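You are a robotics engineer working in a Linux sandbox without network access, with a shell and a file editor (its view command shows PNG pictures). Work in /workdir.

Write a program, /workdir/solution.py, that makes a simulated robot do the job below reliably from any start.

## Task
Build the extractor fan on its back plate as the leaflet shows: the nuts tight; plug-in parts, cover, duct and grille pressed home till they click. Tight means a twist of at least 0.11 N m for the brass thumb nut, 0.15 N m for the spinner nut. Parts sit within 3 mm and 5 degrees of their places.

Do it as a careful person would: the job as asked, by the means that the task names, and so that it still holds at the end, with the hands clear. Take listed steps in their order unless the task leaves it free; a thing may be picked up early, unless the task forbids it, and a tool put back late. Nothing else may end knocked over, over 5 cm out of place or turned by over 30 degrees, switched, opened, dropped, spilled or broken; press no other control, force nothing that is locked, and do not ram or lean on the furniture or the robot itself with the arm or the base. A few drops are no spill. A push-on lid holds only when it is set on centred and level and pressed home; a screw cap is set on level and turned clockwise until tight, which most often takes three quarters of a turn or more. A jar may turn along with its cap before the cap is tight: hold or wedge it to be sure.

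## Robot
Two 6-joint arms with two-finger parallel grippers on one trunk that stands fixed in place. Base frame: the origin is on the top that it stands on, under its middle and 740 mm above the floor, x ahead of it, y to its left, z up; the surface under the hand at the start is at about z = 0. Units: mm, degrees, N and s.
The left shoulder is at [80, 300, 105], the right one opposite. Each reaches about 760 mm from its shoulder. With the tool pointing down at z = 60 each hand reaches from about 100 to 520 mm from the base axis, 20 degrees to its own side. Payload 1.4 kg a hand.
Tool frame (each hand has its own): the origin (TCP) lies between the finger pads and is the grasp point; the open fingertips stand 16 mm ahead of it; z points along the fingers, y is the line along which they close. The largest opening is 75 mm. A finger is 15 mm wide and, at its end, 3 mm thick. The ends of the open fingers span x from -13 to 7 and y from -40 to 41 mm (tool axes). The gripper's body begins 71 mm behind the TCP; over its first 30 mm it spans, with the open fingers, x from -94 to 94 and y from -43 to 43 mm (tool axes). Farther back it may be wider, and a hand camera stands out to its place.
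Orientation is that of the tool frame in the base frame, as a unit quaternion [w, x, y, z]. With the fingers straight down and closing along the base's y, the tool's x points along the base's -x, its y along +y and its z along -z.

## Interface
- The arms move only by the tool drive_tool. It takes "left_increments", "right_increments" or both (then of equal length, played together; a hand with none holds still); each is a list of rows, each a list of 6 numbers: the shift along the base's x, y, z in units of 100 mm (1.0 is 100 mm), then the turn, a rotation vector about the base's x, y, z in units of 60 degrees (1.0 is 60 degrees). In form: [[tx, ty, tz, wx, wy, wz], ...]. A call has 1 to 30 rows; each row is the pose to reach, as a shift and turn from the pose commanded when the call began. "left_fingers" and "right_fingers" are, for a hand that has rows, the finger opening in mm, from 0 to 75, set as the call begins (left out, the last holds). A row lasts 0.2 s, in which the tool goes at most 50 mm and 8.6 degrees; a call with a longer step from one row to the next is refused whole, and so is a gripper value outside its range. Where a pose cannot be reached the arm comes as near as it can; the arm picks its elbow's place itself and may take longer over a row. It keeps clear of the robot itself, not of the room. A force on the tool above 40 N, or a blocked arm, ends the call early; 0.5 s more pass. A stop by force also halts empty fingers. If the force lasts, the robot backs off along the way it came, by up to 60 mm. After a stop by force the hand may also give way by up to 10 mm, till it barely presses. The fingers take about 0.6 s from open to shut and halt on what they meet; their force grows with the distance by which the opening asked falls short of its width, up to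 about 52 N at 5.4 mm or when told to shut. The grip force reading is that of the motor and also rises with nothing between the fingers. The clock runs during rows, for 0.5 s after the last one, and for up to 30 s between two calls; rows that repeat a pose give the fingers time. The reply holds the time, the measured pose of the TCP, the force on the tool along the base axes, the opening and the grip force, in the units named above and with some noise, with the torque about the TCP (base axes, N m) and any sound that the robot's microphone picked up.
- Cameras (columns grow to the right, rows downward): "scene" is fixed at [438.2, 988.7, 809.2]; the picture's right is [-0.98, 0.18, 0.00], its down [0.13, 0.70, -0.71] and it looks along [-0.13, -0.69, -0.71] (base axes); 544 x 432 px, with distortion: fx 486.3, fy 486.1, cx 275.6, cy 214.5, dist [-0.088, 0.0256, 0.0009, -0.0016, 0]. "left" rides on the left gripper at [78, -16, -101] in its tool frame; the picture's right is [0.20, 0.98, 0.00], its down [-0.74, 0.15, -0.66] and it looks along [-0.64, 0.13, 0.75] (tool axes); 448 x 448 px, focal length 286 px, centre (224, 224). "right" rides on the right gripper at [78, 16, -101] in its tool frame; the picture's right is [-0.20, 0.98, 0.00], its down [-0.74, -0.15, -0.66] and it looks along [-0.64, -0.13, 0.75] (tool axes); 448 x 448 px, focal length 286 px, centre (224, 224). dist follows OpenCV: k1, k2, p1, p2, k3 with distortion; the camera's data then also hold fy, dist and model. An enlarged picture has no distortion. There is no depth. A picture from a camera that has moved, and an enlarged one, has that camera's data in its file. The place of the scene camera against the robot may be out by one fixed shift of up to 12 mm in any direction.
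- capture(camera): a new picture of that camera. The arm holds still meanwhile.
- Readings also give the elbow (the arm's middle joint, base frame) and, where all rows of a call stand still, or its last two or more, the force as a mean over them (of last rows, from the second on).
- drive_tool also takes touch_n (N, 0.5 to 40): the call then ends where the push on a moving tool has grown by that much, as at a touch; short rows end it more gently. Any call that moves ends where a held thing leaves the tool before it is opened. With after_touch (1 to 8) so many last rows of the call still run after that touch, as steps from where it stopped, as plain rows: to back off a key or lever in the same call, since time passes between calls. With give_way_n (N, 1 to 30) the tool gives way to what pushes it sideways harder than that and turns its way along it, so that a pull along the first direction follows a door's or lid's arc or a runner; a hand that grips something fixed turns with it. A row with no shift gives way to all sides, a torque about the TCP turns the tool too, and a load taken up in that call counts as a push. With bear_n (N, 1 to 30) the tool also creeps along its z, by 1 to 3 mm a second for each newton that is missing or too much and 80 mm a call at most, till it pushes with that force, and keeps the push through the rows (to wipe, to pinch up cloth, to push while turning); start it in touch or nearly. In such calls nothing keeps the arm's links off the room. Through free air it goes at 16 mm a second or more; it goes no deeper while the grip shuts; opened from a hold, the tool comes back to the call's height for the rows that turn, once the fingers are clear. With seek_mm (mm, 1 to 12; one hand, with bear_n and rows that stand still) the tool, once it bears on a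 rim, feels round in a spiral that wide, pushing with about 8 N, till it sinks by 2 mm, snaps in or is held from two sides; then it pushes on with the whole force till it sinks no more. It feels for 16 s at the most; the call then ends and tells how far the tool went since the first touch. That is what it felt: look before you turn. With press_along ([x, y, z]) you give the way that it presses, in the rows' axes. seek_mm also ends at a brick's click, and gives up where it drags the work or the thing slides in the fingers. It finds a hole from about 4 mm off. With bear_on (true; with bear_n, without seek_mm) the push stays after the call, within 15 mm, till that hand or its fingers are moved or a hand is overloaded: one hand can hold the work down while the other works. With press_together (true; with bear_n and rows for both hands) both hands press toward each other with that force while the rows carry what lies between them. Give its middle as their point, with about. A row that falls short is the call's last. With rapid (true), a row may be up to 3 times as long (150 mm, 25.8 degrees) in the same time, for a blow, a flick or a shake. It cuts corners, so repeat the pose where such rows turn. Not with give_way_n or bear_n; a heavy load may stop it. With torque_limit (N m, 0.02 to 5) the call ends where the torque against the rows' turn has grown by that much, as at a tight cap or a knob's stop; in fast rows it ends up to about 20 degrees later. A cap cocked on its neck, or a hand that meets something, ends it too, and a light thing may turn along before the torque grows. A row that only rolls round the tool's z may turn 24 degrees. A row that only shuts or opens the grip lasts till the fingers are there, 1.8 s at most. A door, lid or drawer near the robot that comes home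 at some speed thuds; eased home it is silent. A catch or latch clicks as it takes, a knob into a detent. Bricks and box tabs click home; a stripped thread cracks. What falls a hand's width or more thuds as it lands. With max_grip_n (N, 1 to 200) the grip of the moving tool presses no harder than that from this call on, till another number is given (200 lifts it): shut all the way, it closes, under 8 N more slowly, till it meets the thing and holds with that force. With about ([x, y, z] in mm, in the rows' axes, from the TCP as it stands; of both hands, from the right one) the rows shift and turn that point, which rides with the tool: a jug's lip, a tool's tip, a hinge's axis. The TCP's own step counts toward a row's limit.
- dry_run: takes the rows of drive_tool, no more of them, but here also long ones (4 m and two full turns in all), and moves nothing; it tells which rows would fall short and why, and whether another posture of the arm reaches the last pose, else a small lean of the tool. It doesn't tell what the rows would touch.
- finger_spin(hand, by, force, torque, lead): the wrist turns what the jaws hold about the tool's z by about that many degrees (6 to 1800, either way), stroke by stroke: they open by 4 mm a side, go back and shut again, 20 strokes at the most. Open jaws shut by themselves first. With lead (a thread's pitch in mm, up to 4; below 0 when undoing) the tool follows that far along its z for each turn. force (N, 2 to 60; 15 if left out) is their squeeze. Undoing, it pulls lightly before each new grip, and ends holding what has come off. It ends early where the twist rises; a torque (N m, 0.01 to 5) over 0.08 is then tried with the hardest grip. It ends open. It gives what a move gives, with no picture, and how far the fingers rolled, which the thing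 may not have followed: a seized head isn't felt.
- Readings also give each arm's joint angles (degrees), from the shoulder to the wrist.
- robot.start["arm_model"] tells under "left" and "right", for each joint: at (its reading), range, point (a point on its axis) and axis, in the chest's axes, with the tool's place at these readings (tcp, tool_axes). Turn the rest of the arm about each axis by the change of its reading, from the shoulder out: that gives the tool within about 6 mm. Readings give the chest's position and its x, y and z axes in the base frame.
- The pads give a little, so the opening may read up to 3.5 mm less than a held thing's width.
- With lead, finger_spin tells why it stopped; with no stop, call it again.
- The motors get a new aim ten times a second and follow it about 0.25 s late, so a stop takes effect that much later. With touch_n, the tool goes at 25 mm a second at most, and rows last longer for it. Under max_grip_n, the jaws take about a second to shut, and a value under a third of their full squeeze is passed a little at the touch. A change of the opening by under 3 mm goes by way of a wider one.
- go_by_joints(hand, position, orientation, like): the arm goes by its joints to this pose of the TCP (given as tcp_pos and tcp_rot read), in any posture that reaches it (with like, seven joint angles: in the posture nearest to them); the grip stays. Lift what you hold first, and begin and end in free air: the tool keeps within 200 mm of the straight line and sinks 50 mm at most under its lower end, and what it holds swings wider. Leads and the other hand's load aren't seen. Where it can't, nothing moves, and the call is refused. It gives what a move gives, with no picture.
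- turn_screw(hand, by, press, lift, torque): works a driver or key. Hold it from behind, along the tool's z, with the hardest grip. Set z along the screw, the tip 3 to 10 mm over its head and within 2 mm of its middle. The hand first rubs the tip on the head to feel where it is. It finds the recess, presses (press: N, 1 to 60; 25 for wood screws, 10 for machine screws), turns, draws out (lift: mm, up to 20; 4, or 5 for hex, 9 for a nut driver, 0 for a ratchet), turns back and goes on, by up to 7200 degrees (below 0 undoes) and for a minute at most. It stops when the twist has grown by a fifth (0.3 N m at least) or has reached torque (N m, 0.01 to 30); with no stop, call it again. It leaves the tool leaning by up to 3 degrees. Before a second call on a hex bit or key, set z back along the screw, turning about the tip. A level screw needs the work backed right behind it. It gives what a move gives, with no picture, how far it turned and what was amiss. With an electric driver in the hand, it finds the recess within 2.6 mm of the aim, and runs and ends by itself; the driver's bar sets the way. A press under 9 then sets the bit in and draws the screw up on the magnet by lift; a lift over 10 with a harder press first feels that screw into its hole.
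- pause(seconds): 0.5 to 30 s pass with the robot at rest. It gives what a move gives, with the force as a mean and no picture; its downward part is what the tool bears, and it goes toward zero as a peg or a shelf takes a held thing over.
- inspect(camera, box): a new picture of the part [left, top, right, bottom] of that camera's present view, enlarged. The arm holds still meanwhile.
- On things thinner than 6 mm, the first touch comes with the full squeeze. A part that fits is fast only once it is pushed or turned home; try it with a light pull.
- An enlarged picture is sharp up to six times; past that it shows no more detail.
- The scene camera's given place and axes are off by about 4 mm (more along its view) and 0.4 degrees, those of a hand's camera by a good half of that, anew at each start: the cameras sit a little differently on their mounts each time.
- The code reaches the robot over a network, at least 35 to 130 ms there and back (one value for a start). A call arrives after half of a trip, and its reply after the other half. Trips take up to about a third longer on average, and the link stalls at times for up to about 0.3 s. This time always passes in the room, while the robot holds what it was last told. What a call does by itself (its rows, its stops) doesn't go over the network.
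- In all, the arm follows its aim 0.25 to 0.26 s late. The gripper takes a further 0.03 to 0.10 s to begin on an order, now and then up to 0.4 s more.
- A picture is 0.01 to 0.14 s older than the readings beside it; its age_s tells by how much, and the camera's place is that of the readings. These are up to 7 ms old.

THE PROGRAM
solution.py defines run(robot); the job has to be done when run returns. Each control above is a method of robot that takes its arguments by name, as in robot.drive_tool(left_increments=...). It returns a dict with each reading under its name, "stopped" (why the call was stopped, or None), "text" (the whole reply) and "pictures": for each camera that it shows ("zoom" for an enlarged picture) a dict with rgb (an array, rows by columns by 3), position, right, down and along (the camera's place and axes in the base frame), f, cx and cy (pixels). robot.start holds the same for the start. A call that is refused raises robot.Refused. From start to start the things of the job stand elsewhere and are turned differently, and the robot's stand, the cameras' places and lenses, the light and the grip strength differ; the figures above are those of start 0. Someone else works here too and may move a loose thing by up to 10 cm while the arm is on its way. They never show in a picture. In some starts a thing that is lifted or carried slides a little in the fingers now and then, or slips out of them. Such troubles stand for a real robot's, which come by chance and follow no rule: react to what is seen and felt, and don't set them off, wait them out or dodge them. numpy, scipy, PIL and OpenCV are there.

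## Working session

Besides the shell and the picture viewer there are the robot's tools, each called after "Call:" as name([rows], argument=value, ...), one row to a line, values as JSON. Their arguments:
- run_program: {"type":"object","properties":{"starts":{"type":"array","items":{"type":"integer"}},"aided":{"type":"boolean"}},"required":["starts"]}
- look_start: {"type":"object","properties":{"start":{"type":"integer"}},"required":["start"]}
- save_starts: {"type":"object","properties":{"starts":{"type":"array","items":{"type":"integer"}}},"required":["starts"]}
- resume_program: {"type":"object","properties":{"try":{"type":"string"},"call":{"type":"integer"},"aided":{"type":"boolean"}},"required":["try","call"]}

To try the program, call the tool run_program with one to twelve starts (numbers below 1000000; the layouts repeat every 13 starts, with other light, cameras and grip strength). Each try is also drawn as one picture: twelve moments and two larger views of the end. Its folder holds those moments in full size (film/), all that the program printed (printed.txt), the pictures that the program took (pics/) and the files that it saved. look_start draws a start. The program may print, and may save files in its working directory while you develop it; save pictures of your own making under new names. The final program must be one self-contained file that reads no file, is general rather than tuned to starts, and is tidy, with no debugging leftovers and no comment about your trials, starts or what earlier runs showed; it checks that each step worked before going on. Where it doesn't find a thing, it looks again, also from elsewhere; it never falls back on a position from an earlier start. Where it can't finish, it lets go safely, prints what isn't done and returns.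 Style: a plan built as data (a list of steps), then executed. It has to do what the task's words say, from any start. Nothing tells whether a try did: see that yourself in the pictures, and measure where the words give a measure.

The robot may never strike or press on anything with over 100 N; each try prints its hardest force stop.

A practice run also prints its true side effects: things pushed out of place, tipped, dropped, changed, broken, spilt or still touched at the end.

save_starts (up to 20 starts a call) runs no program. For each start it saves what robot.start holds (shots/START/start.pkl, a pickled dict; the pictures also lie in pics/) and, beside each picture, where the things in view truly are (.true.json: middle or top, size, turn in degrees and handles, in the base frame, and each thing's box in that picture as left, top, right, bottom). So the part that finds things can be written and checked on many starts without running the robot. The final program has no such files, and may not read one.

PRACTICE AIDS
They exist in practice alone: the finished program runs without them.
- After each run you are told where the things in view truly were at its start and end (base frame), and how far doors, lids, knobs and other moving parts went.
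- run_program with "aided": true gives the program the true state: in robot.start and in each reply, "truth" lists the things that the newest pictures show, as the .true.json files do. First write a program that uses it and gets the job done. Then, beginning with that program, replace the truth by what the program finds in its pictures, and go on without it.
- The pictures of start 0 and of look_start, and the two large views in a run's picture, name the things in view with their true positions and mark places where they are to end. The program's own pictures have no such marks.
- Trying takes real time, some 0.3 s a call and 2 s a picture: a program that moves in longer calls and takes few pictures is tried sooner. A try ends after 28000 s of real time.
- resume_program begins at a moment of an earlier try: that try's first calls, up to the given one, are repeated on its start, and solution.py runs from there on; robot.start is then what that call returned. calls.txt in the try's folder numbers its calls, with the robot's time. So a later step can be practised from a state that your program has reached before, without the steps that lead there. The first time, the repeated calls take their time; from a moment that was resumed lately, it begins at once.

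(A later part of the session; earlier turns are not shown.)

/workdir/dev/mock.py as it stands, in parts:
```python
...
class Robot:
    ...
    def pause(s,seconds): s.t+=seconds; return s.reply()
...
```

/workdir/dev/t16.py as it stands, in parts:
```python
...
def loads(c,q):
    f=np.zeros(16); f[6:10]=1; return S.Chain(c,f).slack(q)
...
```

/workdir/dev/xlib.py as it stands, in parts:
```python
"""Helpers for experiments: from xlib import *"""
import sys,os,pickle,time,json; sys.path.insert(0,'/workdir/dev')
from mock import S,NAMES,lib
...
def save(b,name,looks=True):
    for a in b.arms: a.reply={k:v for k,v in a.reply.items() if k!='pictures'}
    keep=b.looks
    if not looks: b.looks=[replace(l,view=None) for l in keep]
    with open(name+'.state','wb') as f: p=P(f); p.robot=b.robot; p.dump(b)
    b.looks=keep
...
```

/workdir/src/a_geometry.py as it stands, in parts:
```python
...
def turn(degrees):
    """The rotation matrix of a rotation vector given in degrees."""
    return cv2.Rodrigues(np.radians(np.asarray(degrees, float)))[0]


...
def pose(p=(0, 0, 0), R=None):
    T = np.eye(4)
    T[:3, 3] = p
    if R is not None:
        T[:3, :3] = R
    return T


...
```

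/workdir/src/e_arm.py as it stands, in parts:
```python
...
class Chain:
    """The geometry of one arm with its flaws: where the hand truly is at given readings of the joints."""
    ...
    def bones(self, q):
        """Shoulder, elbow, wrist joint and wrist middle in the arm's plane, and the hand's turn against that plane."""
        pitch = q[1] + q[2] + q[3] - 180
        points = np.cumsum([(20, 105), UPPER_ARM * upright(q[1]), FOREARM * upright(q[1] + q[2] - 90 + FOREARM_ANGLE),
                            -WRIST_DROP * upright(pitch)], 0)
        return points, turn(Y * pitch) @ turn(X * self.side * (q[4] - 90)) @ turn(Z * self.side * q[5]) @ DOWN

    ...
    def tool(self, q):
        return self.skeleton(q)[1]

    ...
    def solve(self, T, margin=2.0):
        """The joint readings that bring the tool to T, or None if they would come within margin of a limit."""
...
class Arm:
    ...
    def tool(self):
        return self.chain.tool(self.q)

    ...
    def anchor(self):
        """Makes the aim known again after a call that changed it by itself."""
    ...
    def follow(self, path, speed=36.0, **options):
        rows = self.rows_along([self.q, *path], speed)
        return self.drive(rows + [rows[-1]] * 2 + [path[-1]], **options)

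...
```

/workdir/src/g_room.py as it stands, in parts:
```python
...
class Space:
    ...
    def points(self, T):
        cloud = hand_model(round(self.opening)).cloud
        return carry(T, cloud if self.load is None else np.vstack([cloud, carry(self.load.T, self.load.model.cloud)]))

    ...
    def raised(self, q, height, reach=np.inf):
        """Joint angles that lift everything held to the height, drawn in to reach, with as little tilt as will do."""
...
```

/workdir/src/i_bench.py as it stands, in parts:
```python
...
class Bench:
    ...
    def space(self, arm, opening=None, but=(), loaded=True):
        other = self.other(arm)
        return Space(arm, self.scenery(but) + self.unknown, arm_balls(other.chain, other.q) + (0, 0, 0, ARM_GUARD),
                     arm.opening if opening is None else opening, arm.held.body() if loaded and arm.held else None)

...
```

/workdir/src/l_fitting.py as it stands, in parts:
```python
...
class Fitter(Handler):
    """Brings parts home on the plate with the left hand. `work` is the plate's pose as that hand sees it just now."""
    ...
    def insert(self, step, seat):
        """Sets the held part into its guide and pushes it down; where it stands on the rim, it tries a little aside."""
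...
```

View /tmp/d.png

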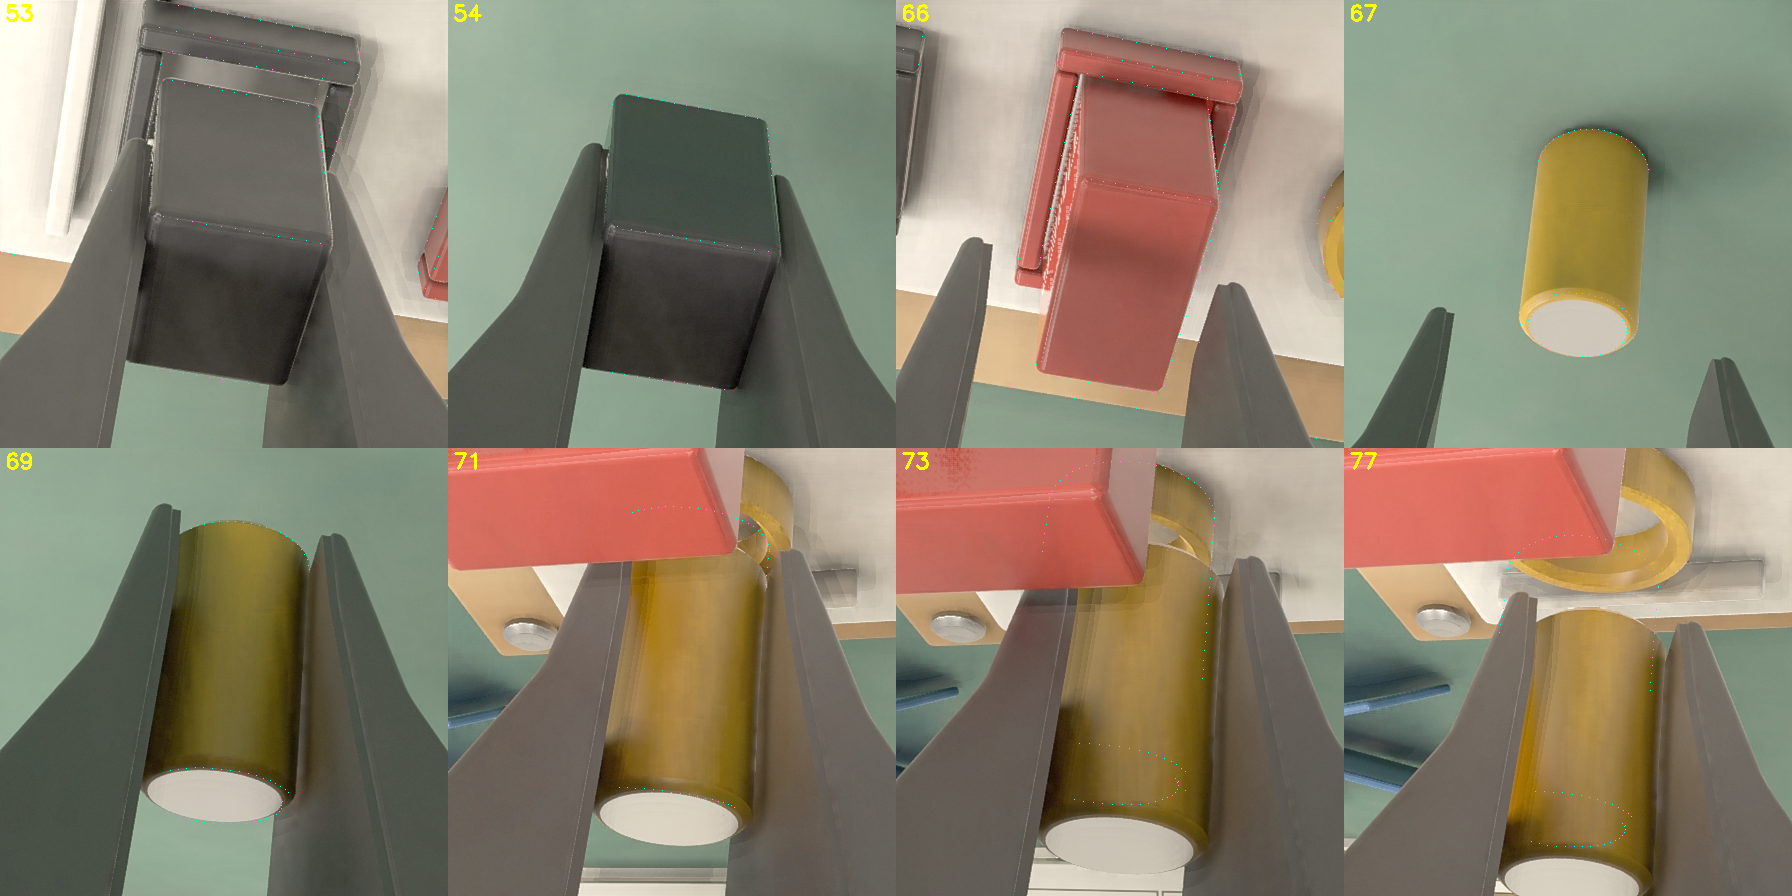

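```bash
cd /workdir; grep -v "    look" runs/040_start32/log.txt | awk '/STEP 9/{p=1} p' | head -8 | cut -c1-250; for s in 26 27 28 29 30 31 32 33 34 35 36 37; do awk -v s=$s '/STEP/{k=$4} /push to/{ if (k=="damp"||k=="timer"||k=="capacitor"||k=="cover"||k=="duct") { if ($0 ~ /snap/) print k,$5} }' runs/040_start$s/log.txt; done | sort | uniq -c; for s in 26 27 28 29 30 31 32 33 34 35 36 37; do awk -v s=$s '/ pick /{k=$3" "$4; t=$0; f=1} /trim/{ if (f) print s,k,$0; f=0 }' runs/040_start$s/log.txt; done | sed 's/[][]/ /g' | awk '{n=NF; x=$(n-5); y=$(n-4); z=$(n-3); if (x*x+y*y>2.2 || z>4 || z<0) print}' | sed 's/  */ /g'
```

```text
 1269 STEP 9 capacitor
 1269   pick left capacitor [ 264. -202.] tilt -24 skew 0
 1275    loose capacitor m 0.92 96 moved [ 2.4 -1.4 -1.2 -0.1  0.   0.1] d067
 1283     trim 5 pulses, off [-1.6  4.7 -7.4  0.9 -0.1  0.1]
 1289    WATCH m 0.56 best 0.56 moved [0. 0. 0. 0. 0. 0.] d068
 1289    held w 16.8 m 0.56 off [-11.8  -0.1  -8.8   0.4  -0.6   0. ] d069
 1294    sight m 0.89 342 jump [-1.4  0.4 -0.7] held 0.43 rel [ 0.4  1.9 17.6] lean [-0.2 -0.2] yaw -0.2 d070
 1297    WATCH m 0.25 best 0.45 moved [ 6.5 -1.2 -1.1  0.  14.1  0. ] d071
      7 capacitor 4
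      5 cover 4
      1 cover 8
      1 damp 12
      7 damp 4
      5 duct 4
      1 timer 12
      5 timer 8
27 left grommet 362 trim 3 pulses, off 2.3 -0.8 2.7 -0.1 -1.1 -0.3 
27 left thumb 818 trim 4 pulses, off 16. 4. 27.9 0.1 -4.3 -0.3 
27 left thumb 864 trim 4 pulses, off 7.7 8.7 21.7 0.4 -0.2 -0.4 
27 left thumb 919 trim 3 pulses, off 3.6 0.7 1.9 0.5 -2.6 -1.1 
28 left grommet 294 trim 7 pulses, off 2. -1.2 3.7 -0.6 -1.3 0.1 
30 left grommet 225 trim 4 pulses, off -0.4 0.1 -0.5 -0.2 0.7 -0.1 
30 right damp 1190 trim 14 pulses, off -2.5 -0.9 0.7 -0.7 0.5 -1.3 
30 right cover 1395 trim 4 pulses, off 1.8 0.2 10.5 0.2 -1.1 0. 
30 left duct 1812 trim 4 pulses, off 0.9 0.4 4.4 0.4 -0.4 -0.2 
31 left grommet 312 trim 4 pulses, off 1.5 -0.2 1.9 0.2 -1.1 0.1 
31 left spinner 2000 trim 4 pulses, off -0.6 0.2 -1. 0.8 0.1 0.2 
32 left capacitor 1283 trim 5 pulses, off -1.6 4.7 -7.4 0.9 -0.1 0.1 
32 left impeller 1647 trim 14 pulses, off -0.3 0.3 -0.1 -0.5 -0.2 -0.7 
33 left thumb 748 trim 6 pulses, off -0.4 0.9 -0.9 0.2 0.5 0.5 
36 left grommet 268 trim 5 pulses, off 1.8 -0.5 2.7 -0.4 -0.7 -0.1 
36 left grommet 340 trim 9 pulses, off -1.3 -1.5 -2.6 -0.1 -0.6 0.1 
37 left grommet 256 trim 4 pulses, off 3.5 -2. 2.8 -0.5 -1.7 -0.1 
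37 left grommet 313 trim 2 pulses, off 1.6 -0.6 2.8 -0.3 -0.5 -0.1 
37 left motor 379 trim 8 pulses, off -1.3 0. -1.5 -0.5 0. 0.1 
37 left thumb 435 trim 6 pulses, off 1.9 -1.4 2.6 -0.5 -0.7 0.1 
37 left impeller 1405 trim 10 pulses, off 2.6 -4.3 7. -0.7 -0.3 0.2 
```

```bash
cd /workdir; awk '{print}' runs/040_start32/calls.txt | grep -n "" | awk -F: '{print $2}' | awk '$2+0>1274 && $2+0<1285 || $3+0>1274 && $3+0<1285' | cut -c1-200 | head -20; head -3 runs/040_start32/calls.txt | cut -c1-300; for s in 26 27 28 29 30 31 32 33 34 35 36 37; do grep -h "out of reach" runs/040_start$s/log.txt | sed 's/.*| None |//' | sed 's/[0-9.]\+/N/g' ; done | sort | uniq -c | sort -rn | head -20; grep -l dry_run dev/*.py backup/*/* exp* 2>/dev/null; ls
```

```text
584 1274.6 s drive_tool
585 1274.7 s inspect
586 1274.8 s capture
587 1277.8 s drive_tool
588 1278.8 s drive_tool
589 1279.8 s drive_tool
590 1280.8 s drive_tool
591 1281.7 s drive_tool
592 1282.7 s drive_tool
593 1283.7 s drive_tool
594 1284.9 s drive_tool
1 0.8 s go_by_joints
2 3.8 s drive_tool
3 4.6 s go_by_joints
     20  ["left hand out of reach, approached as far as the arm can: row N (row N: the arm would meet the robot's body; short by N mm and N degrees)"]
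     17  ['left hand out of reach, approached as far as the arm can: row N (row N: the arm would meet the other arm; short by N mm and N degrees)']
      6  ["right hand out of reach, approached as far as the arm can: row N (row N: the arm would meet the robot's body; short by N mm and N degrees)"]
backup
dev
mos.py
pics
runs
shots
solution.py
src
start0
```

```bash
cd /workdir; python - <<'E'
import json,numpy as np
np.set_printoptions(precision=2,suppress=True,linewidth=200)
L=[json.loads(l) for l in open('runs/040_start32/pulses.txt')]
for i,l in enumerate(L):
    q=np.array(l[1])
    if l[0]=='left' and q[0]>55 and l[5] is None: print(i,q,np.array(l[2]),np.array(l[3]))
print()
for s in (37,36):
  L=[json.loads(l) for l in open(f'runs/040_start{s}/pulses.txt')]
  for i,l in enumerate(L[:12]):
    print(s,i,np.array(l[1]),np.array(l[2]),np.array(l[3]),l[5])
E
grep -v "    look" runs/040_start37/log.txt | awk '/STEP 11/{p=1} p' | head -8 | cut -c1-250;
```

```text
20 [ 57.63  11.04 116.31  48.08  90.78 -90.4 ] [ 0.   -0.    0.   -0.21  0.    0.  ] [-0.05  0.    0.03 -0.08  0.03 -0.1 ]
21 [ 57.58  11.04 116.34  48.01  90.8  -90.5 ] [ 0.   -0.    0.   -0.16  0.    0.  ] [ 0.05  0.06 -0.05 -0.01 -0.02  0.1 ]
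22 [ 57.63  11.1  116.29  47.99  90.78 -90.4 ] [0.   0.31 0.   0.   0.   0.  ] [-0.02  0.23  0.02  0.    0.01  0.  ]
78 [64.5  30.49 86.82 57.82 91.1   2.2 ] [ 0.    0.    0.   -0.47 -0.2   0.  ] [-0.08 -0.07  0.07 -0.65 -0.11  0.  ]
79 [64.42 30.42 86.88 57.17 90.99  2.2 ] [ 0.    0.    0.    0.11 -0.24  0.  ] [-0.12  0.    0.01  0.21 -0.19 -0.  ]
80 [64.3  30.42 86.9  57.38 90.8   2.2 ] [ 0.    0.    0.   -0.11 -0.27  0.  ] [-0.04 -0.01  0.03 -0.07 -0.28 -0.01]
81 [64.25 30.42 86.93 57.32 90.52  2.19] [0.   0.47 0.   0.   0.   0.  ] [ 0.06  0.68  0.02  0.03 -0.03  0.01]
112 [87.18 36.26 76.86 61.49 90.67 -1.19] [ 0.    0.    0.   -0.62  0.17 -0.  ] [-0.01 -0.01  0.01 -0.98  0.15  0.09]
113 [87.17 36.25 76.87 60.5  90.81 -1.1 ] [ 0.    0.    0.    0.35  0.   -0.  ] [ 0.02  0.02  0.02  0.4  -0.01  0.  ]
114 [87.19 36.27 76.88 60.9  90.8  -1.1 ] [0.   0.37 0.   0.   0.   0.  ] [-0.07  0.21  0.   -0.   -0.01 -0.1 ]
136 [69.97 51.13 50.72 49.1  92.31  5.  ] [ 0.    0.32  0.   -1.13  0.21  0.  ] [ 0.09 -0.01  0.59 -1.5   0.2  -0.  ]
137 [70.06 51.11 51.31 47.61 92.51  5.  ] [ 0.    0.    0.   -0.13  0.31  0.  ] [ 0.02  0.    0.58 -0.12  0.39  0.  ]
138 [70.08 51.11 51.89 47.48 92.9   5.  ] [ 0.   -0.25  0.   -0.49 -0.    0.  ] [-0.02 -0.12  0.48 -0.81  0.01 -0.  ]
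139 [70.06 50.99 52.37 46.67 92.91  5.  ] [ 0.    0.82 -2.35  1.85 -0.    0.  ] [ 0.04  0.22  0.11  0.3  -0.01  0.1 ]
140 [70.1  51.21 52.48 46.98 92.9   5.1 ] [ 0.    0.62 -2.5   1.57  0.    0.  ] [-0.01  0.4  -0.21  0.59  0.   -0.  ]
141 [70.09 51.6  52.27 47.57 92.9   5.1 ] [0.   0.45 0.   0.   0.   0.  ] [ 0.03  0.12  0.35 -0.05 -0.01  0.  ]
208 [ 87.3   38.75  71.52  64.38  90.5  -10.6 ] [ 0.    0.37  0.   -0.82  0.17  0.  ] [ 0.07  0.01  0.27 -1.27  0.21 -0.  ]
209 [ 87.37  38.76  71.79  63.11  90.71 -10.6 ] [ 0.    0.19  0.    0.21  0.   -0.  ] [-0.01  0.14  0.02  0.3  -0.1  -0.  ]
210 [ 87.36  38.9   71.81  63.4   90.61 -10.6 ] [ 0.    0.    0.   -0.11  0.18 -0.  ] [ 0.06 -0.04  0.18 -0.09  0.18  0.01]
211 [ 87.43  38.86  71.98  63.31  90.79 -10.6 ] [ 0.   -0.    0.   -0.18  0.13 -0.  ] [-0.01 -0.01  0.27 -0.28  0.1  -0.  ]
212 [ 87.41  38.85  72.25  63.02  90.89 -10.6 ] [ 0.   -0.2   0.   -0.14 -0.   -0.  ] [ 0.09 -0.21  0.43 -0.2   0.01 -0.  ]
213 [ 87.51  38.64  72.68  62.82  90.9  -10.6 ] [ 0.    0.62 -1.36  0.92  0.19 -0.  ] [ 0.    0.17 -0.16  0.3   0.2   0.  ]
214 [ 87.51  38.8   72.52  63.12  91.1  -10.6 ] [ 0.    0.45 -1.19  0.62  0.   -0.  ] [-0.04  0.77 -0.91  0.61 -0.08 -0.  ]
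215 [ 87.47  39.58  71.61  63.73  91.01 -10.6 ] [ 0.   -0.52  0.   -0.26  0.   -0.  ] [-0.   -0.65  0.21 -0.42  0.1  -0.  ]
216 [ 87.47  38.93  71.82  63.3   91.11 -10.6 ] [0.   0.31 0.   0.   0.   0.  ] [-0.02  0.26  0.06 -0.02 -0.03  0.01]
236 [72.19 36.19 75.15 63.36 90.61 -1.4 ] [ 0.    0.3   0.   -0.39  0.18  0.  ] [ 0.04  0.28  0.15 -0.64  0.18  0.  ]
237 [72.23 36.47 75.3  62.72 90.79 -1.4 ] [0.   0.23 0.   0.   0.   0.  ] [-0.04  0.35  0.03 -0.01 -0.08 -0.  ]

37 0 [ 48.76  19.9  103.88  51.58  87.52   3.1 ] [ 0.    0.3   0.   -0.42 -0.16 -0.  ] [ 0.06  0.38 -0.06 -0.35 -0.23  0.01] None
37 1 [ 48.82  20.29 103.82  51.23  87.29   3.1 ] [0.   0.32 0.   0.   0.   0.  ] [ 0.09  0.82  0.01 -0.01  0.   -0.  ] None
37 2 [10.32 29.71 80.51 67.1  89.39 14.8 ] [ 0.   -0.46  0.99 -1.27  0.15 -0.  ] [ 0.08 -0.5   1.22 -1.08  0.11 -0.  ] grommet
37 3 [10.39 29.2  81.73 66.02 89.5  14.8 ] [ 0.   -0.    0.   -0.41  0.21  0.  ] [-0.03  0.04 -0.04 -0.37  0.27  0.01] grommet
37 4 [10.36 29.25 81.69 65.66 89.77 14.81] [ 0.   -0.    0.   -0.   -0.13 -0.  ] [ 0.02 -0.02 -0.01  0.   -0.26 -0.01] grommet
37 5 [10.38 29.23 81.68 65.66 89.51 14.8 ] [ 0.   -0.    0.   -0.    0.17  0.  ] [-0.03  0.01 -0.05  0.05  0.17  0.01] grommet
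37 6 [10.35 29.24 81.63 65.7  89.68 14.81] [ 0.   -0.    0.   -0.   -0.09  0.  ] [ 0.02 -0.02  0.04 -0.04 -0.07 -0.01] grommet
37 7 [ 16.89 -26.6  148.28  61.76  88.11  29.1 ] [ 0.   -0.99  0.91 -0.92  0.   -0.  ] [ 0.21 -1.19  0.73 -1.01 -0.02  0.01] None
37 8 [ 17.11 -27.79 149.02  60.76  88.09  29.11] [ 0.    0.    0.    0.13  0.21 -0.  ] [-0.1   0.1   0.   -0.01 -0.09 -0.1 ] None
37 9 [ 17.   -27.69 149.02  60.75  87.99  29.01] [ 0.    0.    0.    0.14  0.24 -0.  ] [0. 0. 0. 0. 0. 0.] None
37 10 [ 17.   -27.69 149.02  60.75  87.99  29.01] [ 0.    0.    0.    0.14  0.24 -0.  ] [0. 0. 0. 0. 0. 0.] None
37 11 [ 12.57  17.6   98.31  68.31  89.01 -42.  ] [ 0.   -0.61  0.71 -0.94 -0.19  0.  ] [-0.09 -0.72  0.7  -0.79 -0.21  0.  ] grommet
36 0 [  7.89  15.27 110.89  42.21  88.51  -2.9 ] [ 0.    0.    0.   -0.63  0.33 -0.  ] [ 0.01  0.04 -0.01 -0.84  0.3   0.  ] None
36 1 [  7.9   15.31 110.88  41.38  88.8   -2.9 ] [ 0.    0.    0.    0.21  0.   -0.  ] [-0.01 -0.   -0.    0.1   0.   -0.  ] None
36 2 [  7.89  15.31 110.88  41.48  88.81  -2.9 ] [0.   0.44 0.   0.   0.   0.  ] [ 0.07  0.67 -0.01  0.01  0.01 -0.  ] None
36 3 [ 23.87  47.81  49.23  72.13  84.21 -21.7 ] [ 0.    0.49  0.   -0.16  0.14 -0.  ] [ 0.11  0.02  0.37 -0.45  0.2  -0.  ] grommet
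36 4 [ 23.97  47.83  49.6   71.68  84.41 -21.7 ] [0.   0.26 0.   0.   0.23 0.  ] [0.01 0.09 0.21 0.12 0.3  0.  ] grommet
36 5 [ 23.98  47.92  49.8   71.79  84.71 -21.7 ] [ 0.    0.    0.   -0.28 -0.05  0.  ] [-0.03 -0.02  0.02 -0.17 -0.12  0.01] grommet
36 6 [ 23.95  47.9   49.82  71.63  84.58 -21.69] [ 0.    0.    0.   -0.12 -0.   -0.  ] [-0.03 -0.01  0.03 -0.08  0.01 -0.01] grommet
36 7 [ 23.92  47.88  49.85  71.55  84.59 -21.7 ] [ 0.    0.    0.   -0.06 -0.09 -0.  ] [-0.    0.03 -0.07  0.02 -0.1   0.  ] grommet
36 8 [ 23.92  47.92  49.78  71.57  84.49 -21.7 ] [ 0.    0.    0.   -0.1  -0.22  0.  ] [-0.05 -0.1   0.18 -0.12 -0.08 -0.01] grommet
36 9 [ 23.87  47.82  49.97  71.45  84.41 -21.71] [ 0.    0.    0.   -0.11 -0.27  0.  ] [ 0.04  0.08 -0.13  0.   -0.12  0.01] grommet
36 10 [ 26.51  -6.97 136.43  54.19  88.29  19.  ] [ 0.   -0.57  0.   -0.38  0.2   0.  ] [ 0.01 -1.39  0.02 -0.4   0.19  0.  ] None
36 11 [ 26.52  -8.36 136.45  53.79  88.49  19.  ] [ 0.    0.81  0.   -0.    0.    0.  ] [-0.02  1.9  -0.03  0.08  0.02 -0.  ] None
 1385 STEP 11 impeller
 1385   pick left impeller [ 370. -104.] tilt -15 skew 0
 1391    loose impeller m 0.93 324 moved [-2.7 -0.6 -0.8  0.   0.1 -0.1] d073
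 1405     trim 10 pulses, off [ 2.6 -4.3  7.  -0.7 -0.3  0.2]
 1416 TROUBLE Trouble('the fingers have no good hold on the impeller') ['install', 'fetch', 'pick']
 1416 PRINT impeller: the fingers have no good hold on the impeller
 1416 STEP 11 impeller
 1423   pick left impeller [ 369. -107.] tilt 15 skew 0
```

```bash
cd /workdir; cat > /tmp/lag.py <<'E'
import sys; sys.path.insert(0,'dev')
from xlib import *
def loads(name,q):
    c=Chain(name); points,R=c.bones(q); shoulder, elbow, joint, middle = points[:, 0]; hand = middle + 60 * R[0, 2]
    return np.array([0, elbow + 1.3 * joint + 0.9 * hand - 3.2 * shoulder, 1.3 * joint + 0.9 * hand - 2.2 * elbow,0.9 * hand + 0.4 * middle - 1.3 * joint, -54 * c.side * R[1, 2], 0])/1000
for s in range(26,38):
    L=[json.loads(l) for l in open(f'runs/040_start{s}/lags.txt')]
    out=[]
    for j in (1,2,3):
        A=[];y=[]
        for l in L:
            if l[0]!='left' or (l[1] and l[6]>0.3): continue
            q=np.array(l[2]); lag=l[3][j]
            if abs(lag)>3: continue
            A.append([1,loads('left',q)[j],l[4][j]]); y.append(lag)
        A=np.array(A);y=np.array(y); c=np.linalg.lstsq(A,y,rcond=None)[0]
        out.append('j%d %s sd %.2f'%(j+1,c.round(2),np.std(y-A@c)))
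    P=[json.loads(l) for l in open(f'runs/040_start{s}/pulses.txt')]
    un=[(loads(p[0],np.array(p[1]))[2],p[3][2]) for p in P if p[2][2]==0 and p[0]=='left']
    un=np.array(un); 
    print(s,*out,'| unasked q3:',[ '%.2f'%un[(un[:,0]>a)&(un[:,0]<=b),1].mean() if ((un[:,0]>a)&(un[:,0]<=b)).any() else '-' for a,b in((0,.4),(.4,.5),(.5,.56),(.56,.7))])
print(loads('left',np.array([70,51,51,48,92,5.])),loads('left',np.array([70,20,104,51,92,5.])),loads('left',np.array([70,-27,148,61,92,5.])))
E
python /tmp/lag.py
```

```text
26 j2 [-0.07  0.16  0.03] sd 0.33 j3 [-0.45  0.97 -0.18] sd 0.26 j4 [ 0.13  0.72 -0.12] sd 0.21 | unasked q3: ['-', '-0.02', '0.01', '0.01']
27 j2 [0.05 0.09 0.1 ] sd 0.33 j3 [ 0.38 -0.64 -0.14] sd 0.37 j4 [0.06 1.65 0.01] sd 0.26 | unasked q3: ['-0.03', '-0.03', '-0.00', '-0.01']
28 j2 [-0.12  0.32  0.1 ] sd 0.40 j3 [ 0.23 -0.25 -0.12] sd 0.38 j4 [-0.03  1.64 -0.06] sd 0.24 | unasked q3: ['-', '-', '-0.01', '0.01']
29 j2 [ 0.14 -0.08  0.02] sd 0.36 j3 [ 0.2  -0.09 -0.19] sd 0.32 j4 [ 0.    0.5  -0.07] sd 0.26 | unasked q3: ['-', '-0.03', '0.01', '0.03']
30 j2 [0.07 0.06 0.02] sd 0.34 j3 [ 2.38 -4.12 -0.17] sd 0.32 j4 [ 0.06  1.48 -0.16] sd 0.22 | unasked q3: ['-', '-', '-0.00', '-0.03']
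31 j2 [-0.02  0.17  0.  ] sd 0.32 j3 [ 2.14 -3.57 -0.21] sd 0.40 j4 [0.01 5.04 0.03] sd 0.26 | unasked q3: ['-', '-', '-0.01', '-0.00']
32 j2 [ 0.15 -0.25 -0.03] sd 0.37 j3 [-2.33  4.86 -0.28] sd 0.45 j4 [-0.08  1.43 -0.19] sd 0.29 | unasked q3: ['-', '-', '0.01', '0.06']
33 j2 [-0.04  0.25  0.02] sd 0.36 j3 [ 1.53 -2.86 -0.07] sd 0.44 j4 [ 0.04  4.26 -0.08] sd 0.31 | unasked q3: ['-', '-0.01', '-0.01', '-0.02']
34 j2 [ 0.1  -0.15  0.05] sd 0.37 j3 [-2.4   4.46 -0.12] sd 0.32 j4 [ 0.19 -0.43 -0.  ] sd 0.26 | unasked q3: ['-', '-', '0.00', '0.01']
35 j2 [-0.01  0.1  -0.01] sd 0.32 j3 [ 1.41 -2.1  -0.12] sd 0.29 j4 [-0.02  2.04  0.07] sd 0.21 | unasked q3: ['-', '-', '0.01', '0.00']
36 j2 [ 0.01 -0.09 -0.06] sd 0.40 j3 [-0.33  1.08 -0.17] sd 0.33 j4 [-0.12  3.63 -0.06] sd 0.23 | unasked q3: ['-', '-0.01', '0.01', '0.33']
37 j2 [-0.07  0.3   0.03] sd 0.31 j3 [-0.49  0.84 -0.21] sd 0.35 j4 [ 0.14  1.27 -0.1 ] sd 0.24 | unasked q3: ['-', '0.00', '-0.01', '-0.04']
[ 0.    1.27  0.61  0.08 -0.    0.  ] [ 0.    0.82  0.53  0.01 -0.    0.  ] [ 0.    0.14  0.53 -0.01 -0.    0.  ]
```

```bash
cd /workdir; python - <<'E'
from PIL import Image
import numpy as np
ims=[np.array(Image.open(f'shots/{k}/pics/000_scene.png').convert('RGB')) for k in (0,1,2,3,5,8)]
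W=np.vstack([np.hstack(ims[:3]),np.hstack(ims[3:])]); Image.fromarray(W).save('/tmp/d.png')
E
cat > solution.py <<'E'
import sys; sys.path.insert(0,'/workdir/dev')
from xlib import *
def run(robot):
    b=Fitter(robot); a=b.left
    for arm in b.arms:
        arm.anchor(); arm.follow([b.space(arm).raised(arm.q, 140, 300), PARKED], fingers=10)
    def dry(qs):
        o=a.ideal.tool(a.sent); rows=[(gap(o,a.ideal.tool(q))/np.repeat([100,60],3)).tolist() for q in qs]
        t=time.time(); r=robot.dry_run(left_increments=rows); print('%.2f'%(time.time()-t),{k:v for k,v in r.items() if k!='pictures'} if len(qs)==1 else r['text']); return r
    dry([PARKED+5])
    g=a.chain.solve(pose((140,279,20),turn(Z*-15)@DOWN)); print(g)
    dry(list(np.linspace(a.q,np.array([16.89,-26.6,148.28,61.76,88.11,29.1]),12)))
    dry(list(np.linspace(a.q,np.array([16.89,-36.6,158.28,61.76,88.11,29.1]),12)))
    dry(list(np.linspace(a.q,np.array([90,50,50,61.76,88.11,29.1]),20)))
    dry([np.array([16.89,-36.6,158.28,61.76,88.11,29.1])])
    dry([np.array([16.89,-36.6,158.28,61.76,88.11,29.1]),PARKED,np.array([16.89,-46.6,168.28,61.76,88.11,29.1]),PARKED])
    print(robot.pause(seconds=0.5)['clock'])
E
```

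```text
(no output)
```

View /tmp/d.png

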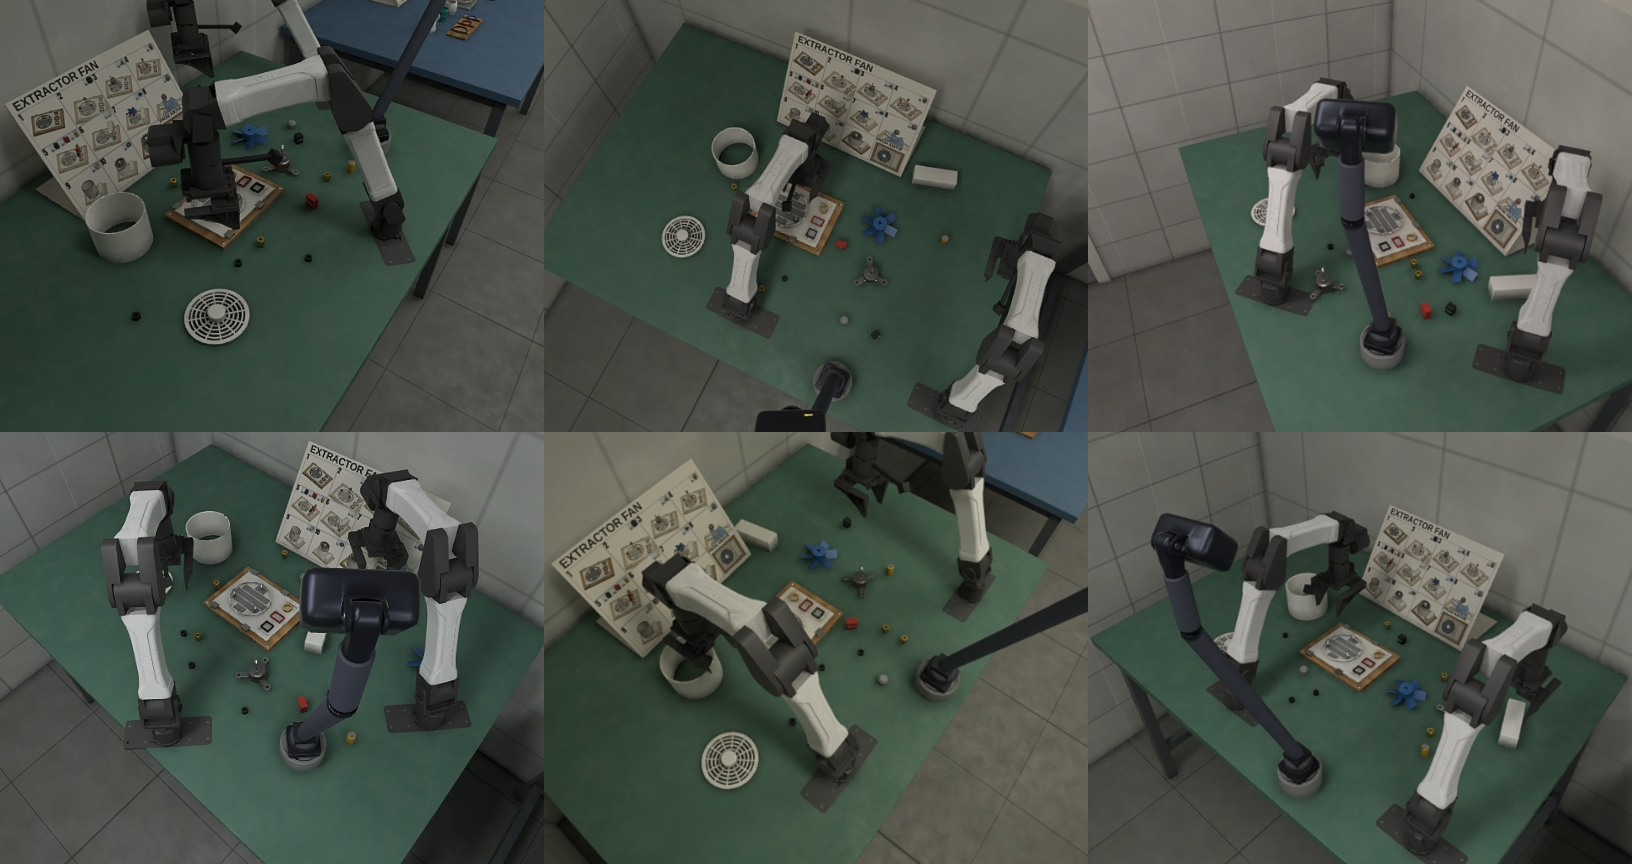

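Call:
run_program(starts=[37], aided=true)

```text
start 37: the program ran to its end; ended at 9 s after 11 calls; force stops 0; side effects: none; picture: runs/041_start37/film.png
truly, at the start (base frame, mm): motor grommet middle [137.0, 248.0, 5.0], turned -113.0 degrees; motor grommet middle [266.0, 40.0, 5.0], turned 42.0 degrees; motor grommet middle [260.0, 199.0, 5.0], turned -137.0 degrees; fan motor middle [542.0, 137.0, 39.0], turned 3.0 degrees; impeller middle [368.0, -105.0, 15.0], turned -117.0 degrees; brass thumb nut middle [206.0, 66.0, 11.0], turned 152.0 degrees; brass thumb nut middle [149.0, 211.0, 11.0], turned 172.0 degrees; brass thumb nut middle [206.0, 209.0, 11.0], turned -104.0 degrees; spinner nut middle [308.0, -288.0, 10.0], turned -77.0 degrees; motor capacitor middle [246.0, -92.0, 16.0], turned -148.0 degrees; timer module middle [199.0, -46.0, 15.0], turned 30.0 degrees; damp sensor middle [120.0, 9.0, 13.0], turned -72.0 degrees; wiring cover middle [521.0, -200.0, 21.0], turned -64.0 degrees; fan duct middle [430.0, 442.0, 46.0], turned 101.0 degrees; fan grille middle [189.0, 542.0, 12.0], turned 53.0 degrees; fan leaflet middle [716.0, 203.0, 133.0], turned -90.0 degrees
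truly, at the end (base frame, mm): motor grommet middle [137.0, 248.0, 5.0], turned -113.0 degrees; motor grommet middle [260.0, 199.0, 5.0], turned -137.0 degrees; fan motor middle [542.0, 137.0, 39.0], turned 3.0 degrees; impeller middle [368.0, -105.0, 15.0], turned -117.0 degrees; brass thumb nut middle [149.0, 211.0, 11.0], turned 172.0 degrees; spinner nut middle [308.0, -288.0, 10.0], turned -77.0 degrees; motor capacitor middle [246.0, -92.0, 16.0], turned -148.0 degrees; wiring cover middle [521.0, -200.0, 21.0], turned -64.0 degrees; fan duct middle [430.0, 442.0, 46.0], turned 101.0 degrees; fan grille middle [189.0, 542.0, 12.0], turned 53.0 degrees
ould fall short': "row 1 (row 1: the arm would meet the robot's body; short by 62.0 mm and 3.0 degrees; no clear posture reaches the last pose from here; it does with the tool turned by [-6.0, 29.0, 0.0] degrees about the base axes)", 'truth': [{'name': 'motor grommet', 'centre': [137.0, 248.0, 5.0], 'size': [16.0, 16.0, 10.0], 'yaw': -113.0, 'tilt': 0, 'foot_top_z': [0.0, 10.0]}, {'name': 'motor grommet', 'centre': [266.0, 40.0, 5.0], 'size': [16.0, 16.0, 10.0], 'yaw': 42.0, 'tilt': 0, 'foot_top_z': [0.0, 10.0]}, {'name': 'motor grommet', 'centre': [260.0, 199.0, 5.0], 'size': [16.0, 16.0, 10.0], 'yaw': -137.0, 'tilt': 0, 'foot_top_z': [0.0, 10.0]}, {'name': 'fan motor', 'centre': [542.0, 137.0, 39.0], 'size': [94.0, 84.0, 78.0], 'yaw': 3.0, 'tilt': 0, 'foot_top_z': [0.0, 78.0]}, {'name': 'impeller', 'centre': [368.0, -105.0, 15.0], 'size': [107.0, 104.0, 30.0], 'yaw': -117.0, 'tilt': 0, 'foot_top_z': [0.0, 30.0]}, {'name': 'brass thumb nut', 'centre': [206.0, 66.0, 11.0], 'size': [17.0, 17.0, 22.0], 'yaw': 152.0, 'tilt': 0, 'foot_top_z': [0.0, 22.0]}, {'name': 'brass thumb nut', 'centre': [149.0, 211.0, 11.0],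 'size': [17.0, 17.0, 22.0], 'yaw': 172.0, 'tilt': 0, 'foot_top_z': [0.0, 22.0]}, {'name': 'brass thumb nut', 'centre': [206.0, 209.0, 11.0], 'size': [17.0, 17.0, 22.0], 'yaw': -104.0, 'tilt': 0, 'foot_top_z': [0.0, 22.0]}, {'name': 'spinner nut', 'centre': [308.0, -288.0, 10.0], 'size': [26.0, 26.0, 20.0], 'yaw': -77.0, 'tilt': 0, 'foot_top_z': [0.0, 20.0]}, {'name': 'motor capacitor', 'centre': [246.0, -92.0, 16.0], 'size': [18.0, 18.0, 32.0], 'yaw': -148.0, 'tilt': 0, 'foot_top_z': [0.0, 32.0]}, {'name': 'timer module', 'centre': [199.0, -46.0, 15.0], 'size': [28.0, 16.0, 30.0], 'yaw': 30.0, 'tilt': 0, 'foot_top_z': [0.0, 30.0]}, {'name': 'damp sensor', 'centre': [120.0, 9.0, 13.0], 'size': [20.0, 18.0, 26.0], 'yaw': -72.0, 'tilt': 0, 'foot_top_z': [0.0, 26.0]}, {'name': 'wiring cover', 'centre': [521.0, -200.0, 21.0], 'size': [44.0, 126.0, 42.0], 'yaw': -64.0, 'tilt': 0, 'foot_top_z': [0.0, 42.0]}, {'name': 'fan duct', 'centre': [430.0, 442.0, 46.0], 'size': [125.0, 125.0, 92.0], 'yaw': 101.0, 'tilt': 0, 'foot_top_z': [0.0, 92.0]}, {'name': 'fan grille', 'centre': [189.0, 542.0, 12.0], 'size': [125.0, 125.0, 24.0], 'yaw': 53.0, 'tilt': 0, 'foot_top_z': [0.0, 24.0]}]}
0.55 left hand would fall short: row 1, 2, 3, 4 (row 1: the arm would meet the robot's body; short by 62.0 mm and 3.0 degrees; another posture of the arm reaches the last pose)
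9.3
```

```bash
cd /workdir; cut -c1-420 runs/041_start37/printed.txt | sed "s/'truth'.*//"; grep -o "'[a-z_ ]*': " runs/041_start37/printed.txt | sort | uniq -c | sort -rn | tail -12; cat runs/041_start37/calls.txt; for s in 26 27 28 30 33 37; do echo $s; grep -B6 "out of reach" runs/040_start$s/log.txt | grep -E "pick|out of reach|put_down" | cut -c1-230 | sed 's/hand out of reach, approached as far as the arm can//; s/F \[.*\] | None//' | head -7; done
```

```text
0.90 {'stopped': None, 'text': 'every row is in reach', 'every row is in reach': '', 
[ 14.55 -29.77 150.37  59.5   89.82  -0.45]
0.24 every row is in reach
0.28 left hand would fall short: row 10, 11, 12 (row 10: the arm would meet the robot's body; short by 10.0 mm and 0.0 degrees; no clear posture reaches the last pose from here; it does with the tool turned by [-6.0, 29.0, 0.0] degrees about the base axes)
0.32 left hand would fall short: row 19, 20 (row 19: the arm would meet the robot's body; short by 20.0 mm and 2.0 degrees; no clear posture reaches the last pose from here)
0.27 {'stopped': None, 'text': "left hand would fall short: row 1 (row 1: the arm would meet the robot's body; short by 62.0 mm and 3.0 degrees; no clear posture reaches the last pose from here; it does with the tool turned by [-6.0, 29.0, 0.0] degrees about the base axes)", 'left hand would fall short': "row 1 (row 1: the arm would meet the robot's body; short by 62.0 mm and 3.0 degrees; no clear posture reaches the
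0.55 left hand would fall short: row 1, 2, 3, 4 (row 1: the arm would meet the robot's body; short by 62.0 mm and 3.0 degrees; another posture of the arm reaches the last pose)
9.3
     30 'yaw': 
     30 'tilt': 
     30 'size': 
     30 'name': 
     30 'foot_top_z': 
     30 'centre': 
      2 'truth': 
      2 'text': 
      2 'stopped': 
      1 'left hand would fall short': 
      1 'every row is in reach': 
1 0.8 s go_by_joints
2 3.7 s drive_tool
3 4.5 s go_by_joints
4 7.4 s drive_tool
5 7.5 s dry_run
6 7.7 s dry_run
7 7.8 s dry_run
8 8.0 s dry_run
9 8.1 s dry_run
10 8.2 s dry_run
11 9.3 s pause
26
  952       reply left w 9.2 [294.  480.2 176.4]  | ['left : row 13 (row 13: the arm would meet the other arm; short by 25.0 mm and 5.0 degrees)']
27
  806   pick left thumb nut [140. 277.] tilt 8 skew 0
  809       reply left w 32.9 [148.8 284.1  63.2]  | ["left : row 7 (row 7: the arm would meet the robot's body; short by 6.0 mm and 1.0 degrees)"]
  811       reply left w 32.9 [150.5 283.8  62.6]  | ["left : row 1 (row 1: the arm would meet the robot's body; short by 6.0 mm and 2.0 degrees)"]
  812       reply left w 32.9 [151.3 284.   63.2]  | ["left : row 1 (row 1: the arm would meet the robot's body; short by 11.0 mm and 5.0 degrees)"]
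  814       reply left w 32.9 [152.7 283.3  63.2]  | ["left : row 1 (row 1: the arm would meet the robot's body; short by 10.0 mm and 4.0 degrees)"]
  816       reply left w 32.9 [154.1 282.6  62.4]  | ["left : row 1 (row 1: the arm would meet the robot's body; short by 10.0 mm and 5.0 degrees)"]
  817       reply left w 32.9 [154.3 281.9  59.8]  | ["left : row 1 (row 1: the arm would meet the robot's body; short by 11.0 mm and 3.0 degrees)"]
28
  426   put_down left grommet
  439       reply left w 14.0 [ 96.2 531.2  36.4]  | ["left : row 2 (row 2: the arm would meet the robot's body; short by 9.0 mm and 0.0 degrees)"]
  441       reply left w 14.0 [ 95.6 530.9  35.5]  | ["left : row 1 (row 1: the arm would meet the robot's body; short by 22.0 mm and 3.0 degrees)"]
  442       reply left w 14.0 [ 95.4 530.8  34.9]  | ["left : row 1 (row 1: the arm would meet the robot's body; short by 25.0 mm and 3.0 degrees)"]
  444       reply left w 14.0 [ 95.3 530.5  34.1]  | ["left : row 1 (row 1: the arm would meet the robot's body; short by 27.0 mm and 3.0 degrees)"]
  446       reply left w 14.0 [ 95.3 530.4  34. ]  | ["left : row 1 (row 1: the arm would meet the robot's body; short by 31.0 mm and 4.0 degrees)"]
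  448       reply left w 14.0 [ 94.9 529.7  31.6]  | ["left : row 1 (row 1: the arm would meet the robot's body; short by 7.0 mm and 2.0 degrees)"]
30
 1197   put_down right damp sensor
 1205       reply right w 19.0 [127.8 -78.2  33.7]  | ["right : row 4 (row 4: the arm would meet the robot's body; short by 7.0 mm and 0.0 degrees)"]
 1207       reply right w 19.0 [128.1 -78.   32.2]  | ["right : row 1 (row 1: the arm would meet the robot's body; short by 24.0 mm and 4.0 degrees)"]
 1208       reply right w 19.0 [127.9 -78.3  31.5]  | ["right : row 1 (row 1: the arm would meet the robot's body; short by 28.0 mm and 5.0 degrees)"]
 1210       reply right w 19.0 [127.7 -78.3  30.6]  | ["right : row 1 (row 1: the arm would meet the robot's body; short by 31.0 mm and 6.0 degrees)"]
 1212       reply right w 19.0 [127.3 -78.4  30.7]  | ["right : row 1 (row 1: the arm would meet the robot's body; short by 30.0 mm and 6.0 degrees)"]
 1214       reply right w 19.0 [127.4 -80.5  25.2]  | ["right : row 4 (row 4: the arm would meet the robot's body; short by 3.0 mm and 1.0 degrees)"]
33
  204       reply left w 10.2 [263.3 309.7 169. ]  | ['left : row 2 (row 2: the arm would meet the other arm; short by 10.0 mm and 3.0 degrees)']
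  209       reply left w 10.2 [263.3 310.8 169. ]  | ['left : row 1 (row 1: the arm would meet the other arm; short by 5.0 mm and 1.0 degrees)']
  213       reply left w 10.2 [263.  311.4 168.8]  | ['left : row 1 (row 1: the arm would meet the other arm; short by 5.0 mm and 1.0 degrees)']
  218       reply left w 10.2 [263.  311.5 168.8]  | ['left : row 1 (row 1: the arm would meet the other arm; short by 6.0 mm and 1.0 degrees)']
  222       reply left w 10.2 [263.  311.5 168.8]  | ['left : row 1 (row 1: the arm would meet the other arm; short by 6.0 mm and 1.0 degrees)']
  226       reply left w 10.2 [263.  311.6 168.8]  | ['left : row 1 (row 1: the arm would meet the other arm; short by 6.0 mm and 1.0 degrees)']
  231       reply left w 10.2 [263.  311.7 168.8]  | ['left : row 1 (row 1: the arm would meet the other arm; short by 6.0 mm and 1.0 degrees)']
37
  240   pick left grommet [138. 243.] tilt 0 skew 0
  252       reply left w 32.1 [138.2 247.   22.1]  | ["left : row 1 (row 1: the arm would meet the robot's body; short by 7.0 mm and 2.0 degrees)"]
  254       reply left w 32.1 [138.2 247.1  22. ]  | ["left : row 1 (row 1: the arm would meet the robot's body; short by 9.0 mm and 2.0 degrees)"]
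  255       reply left w 32.1 [138.2 247.1  22. ]  | ["left : row 1 (row 1: the arm would meet the robot's body; short by 8.0 mm and 2.0 degrees)"]
```

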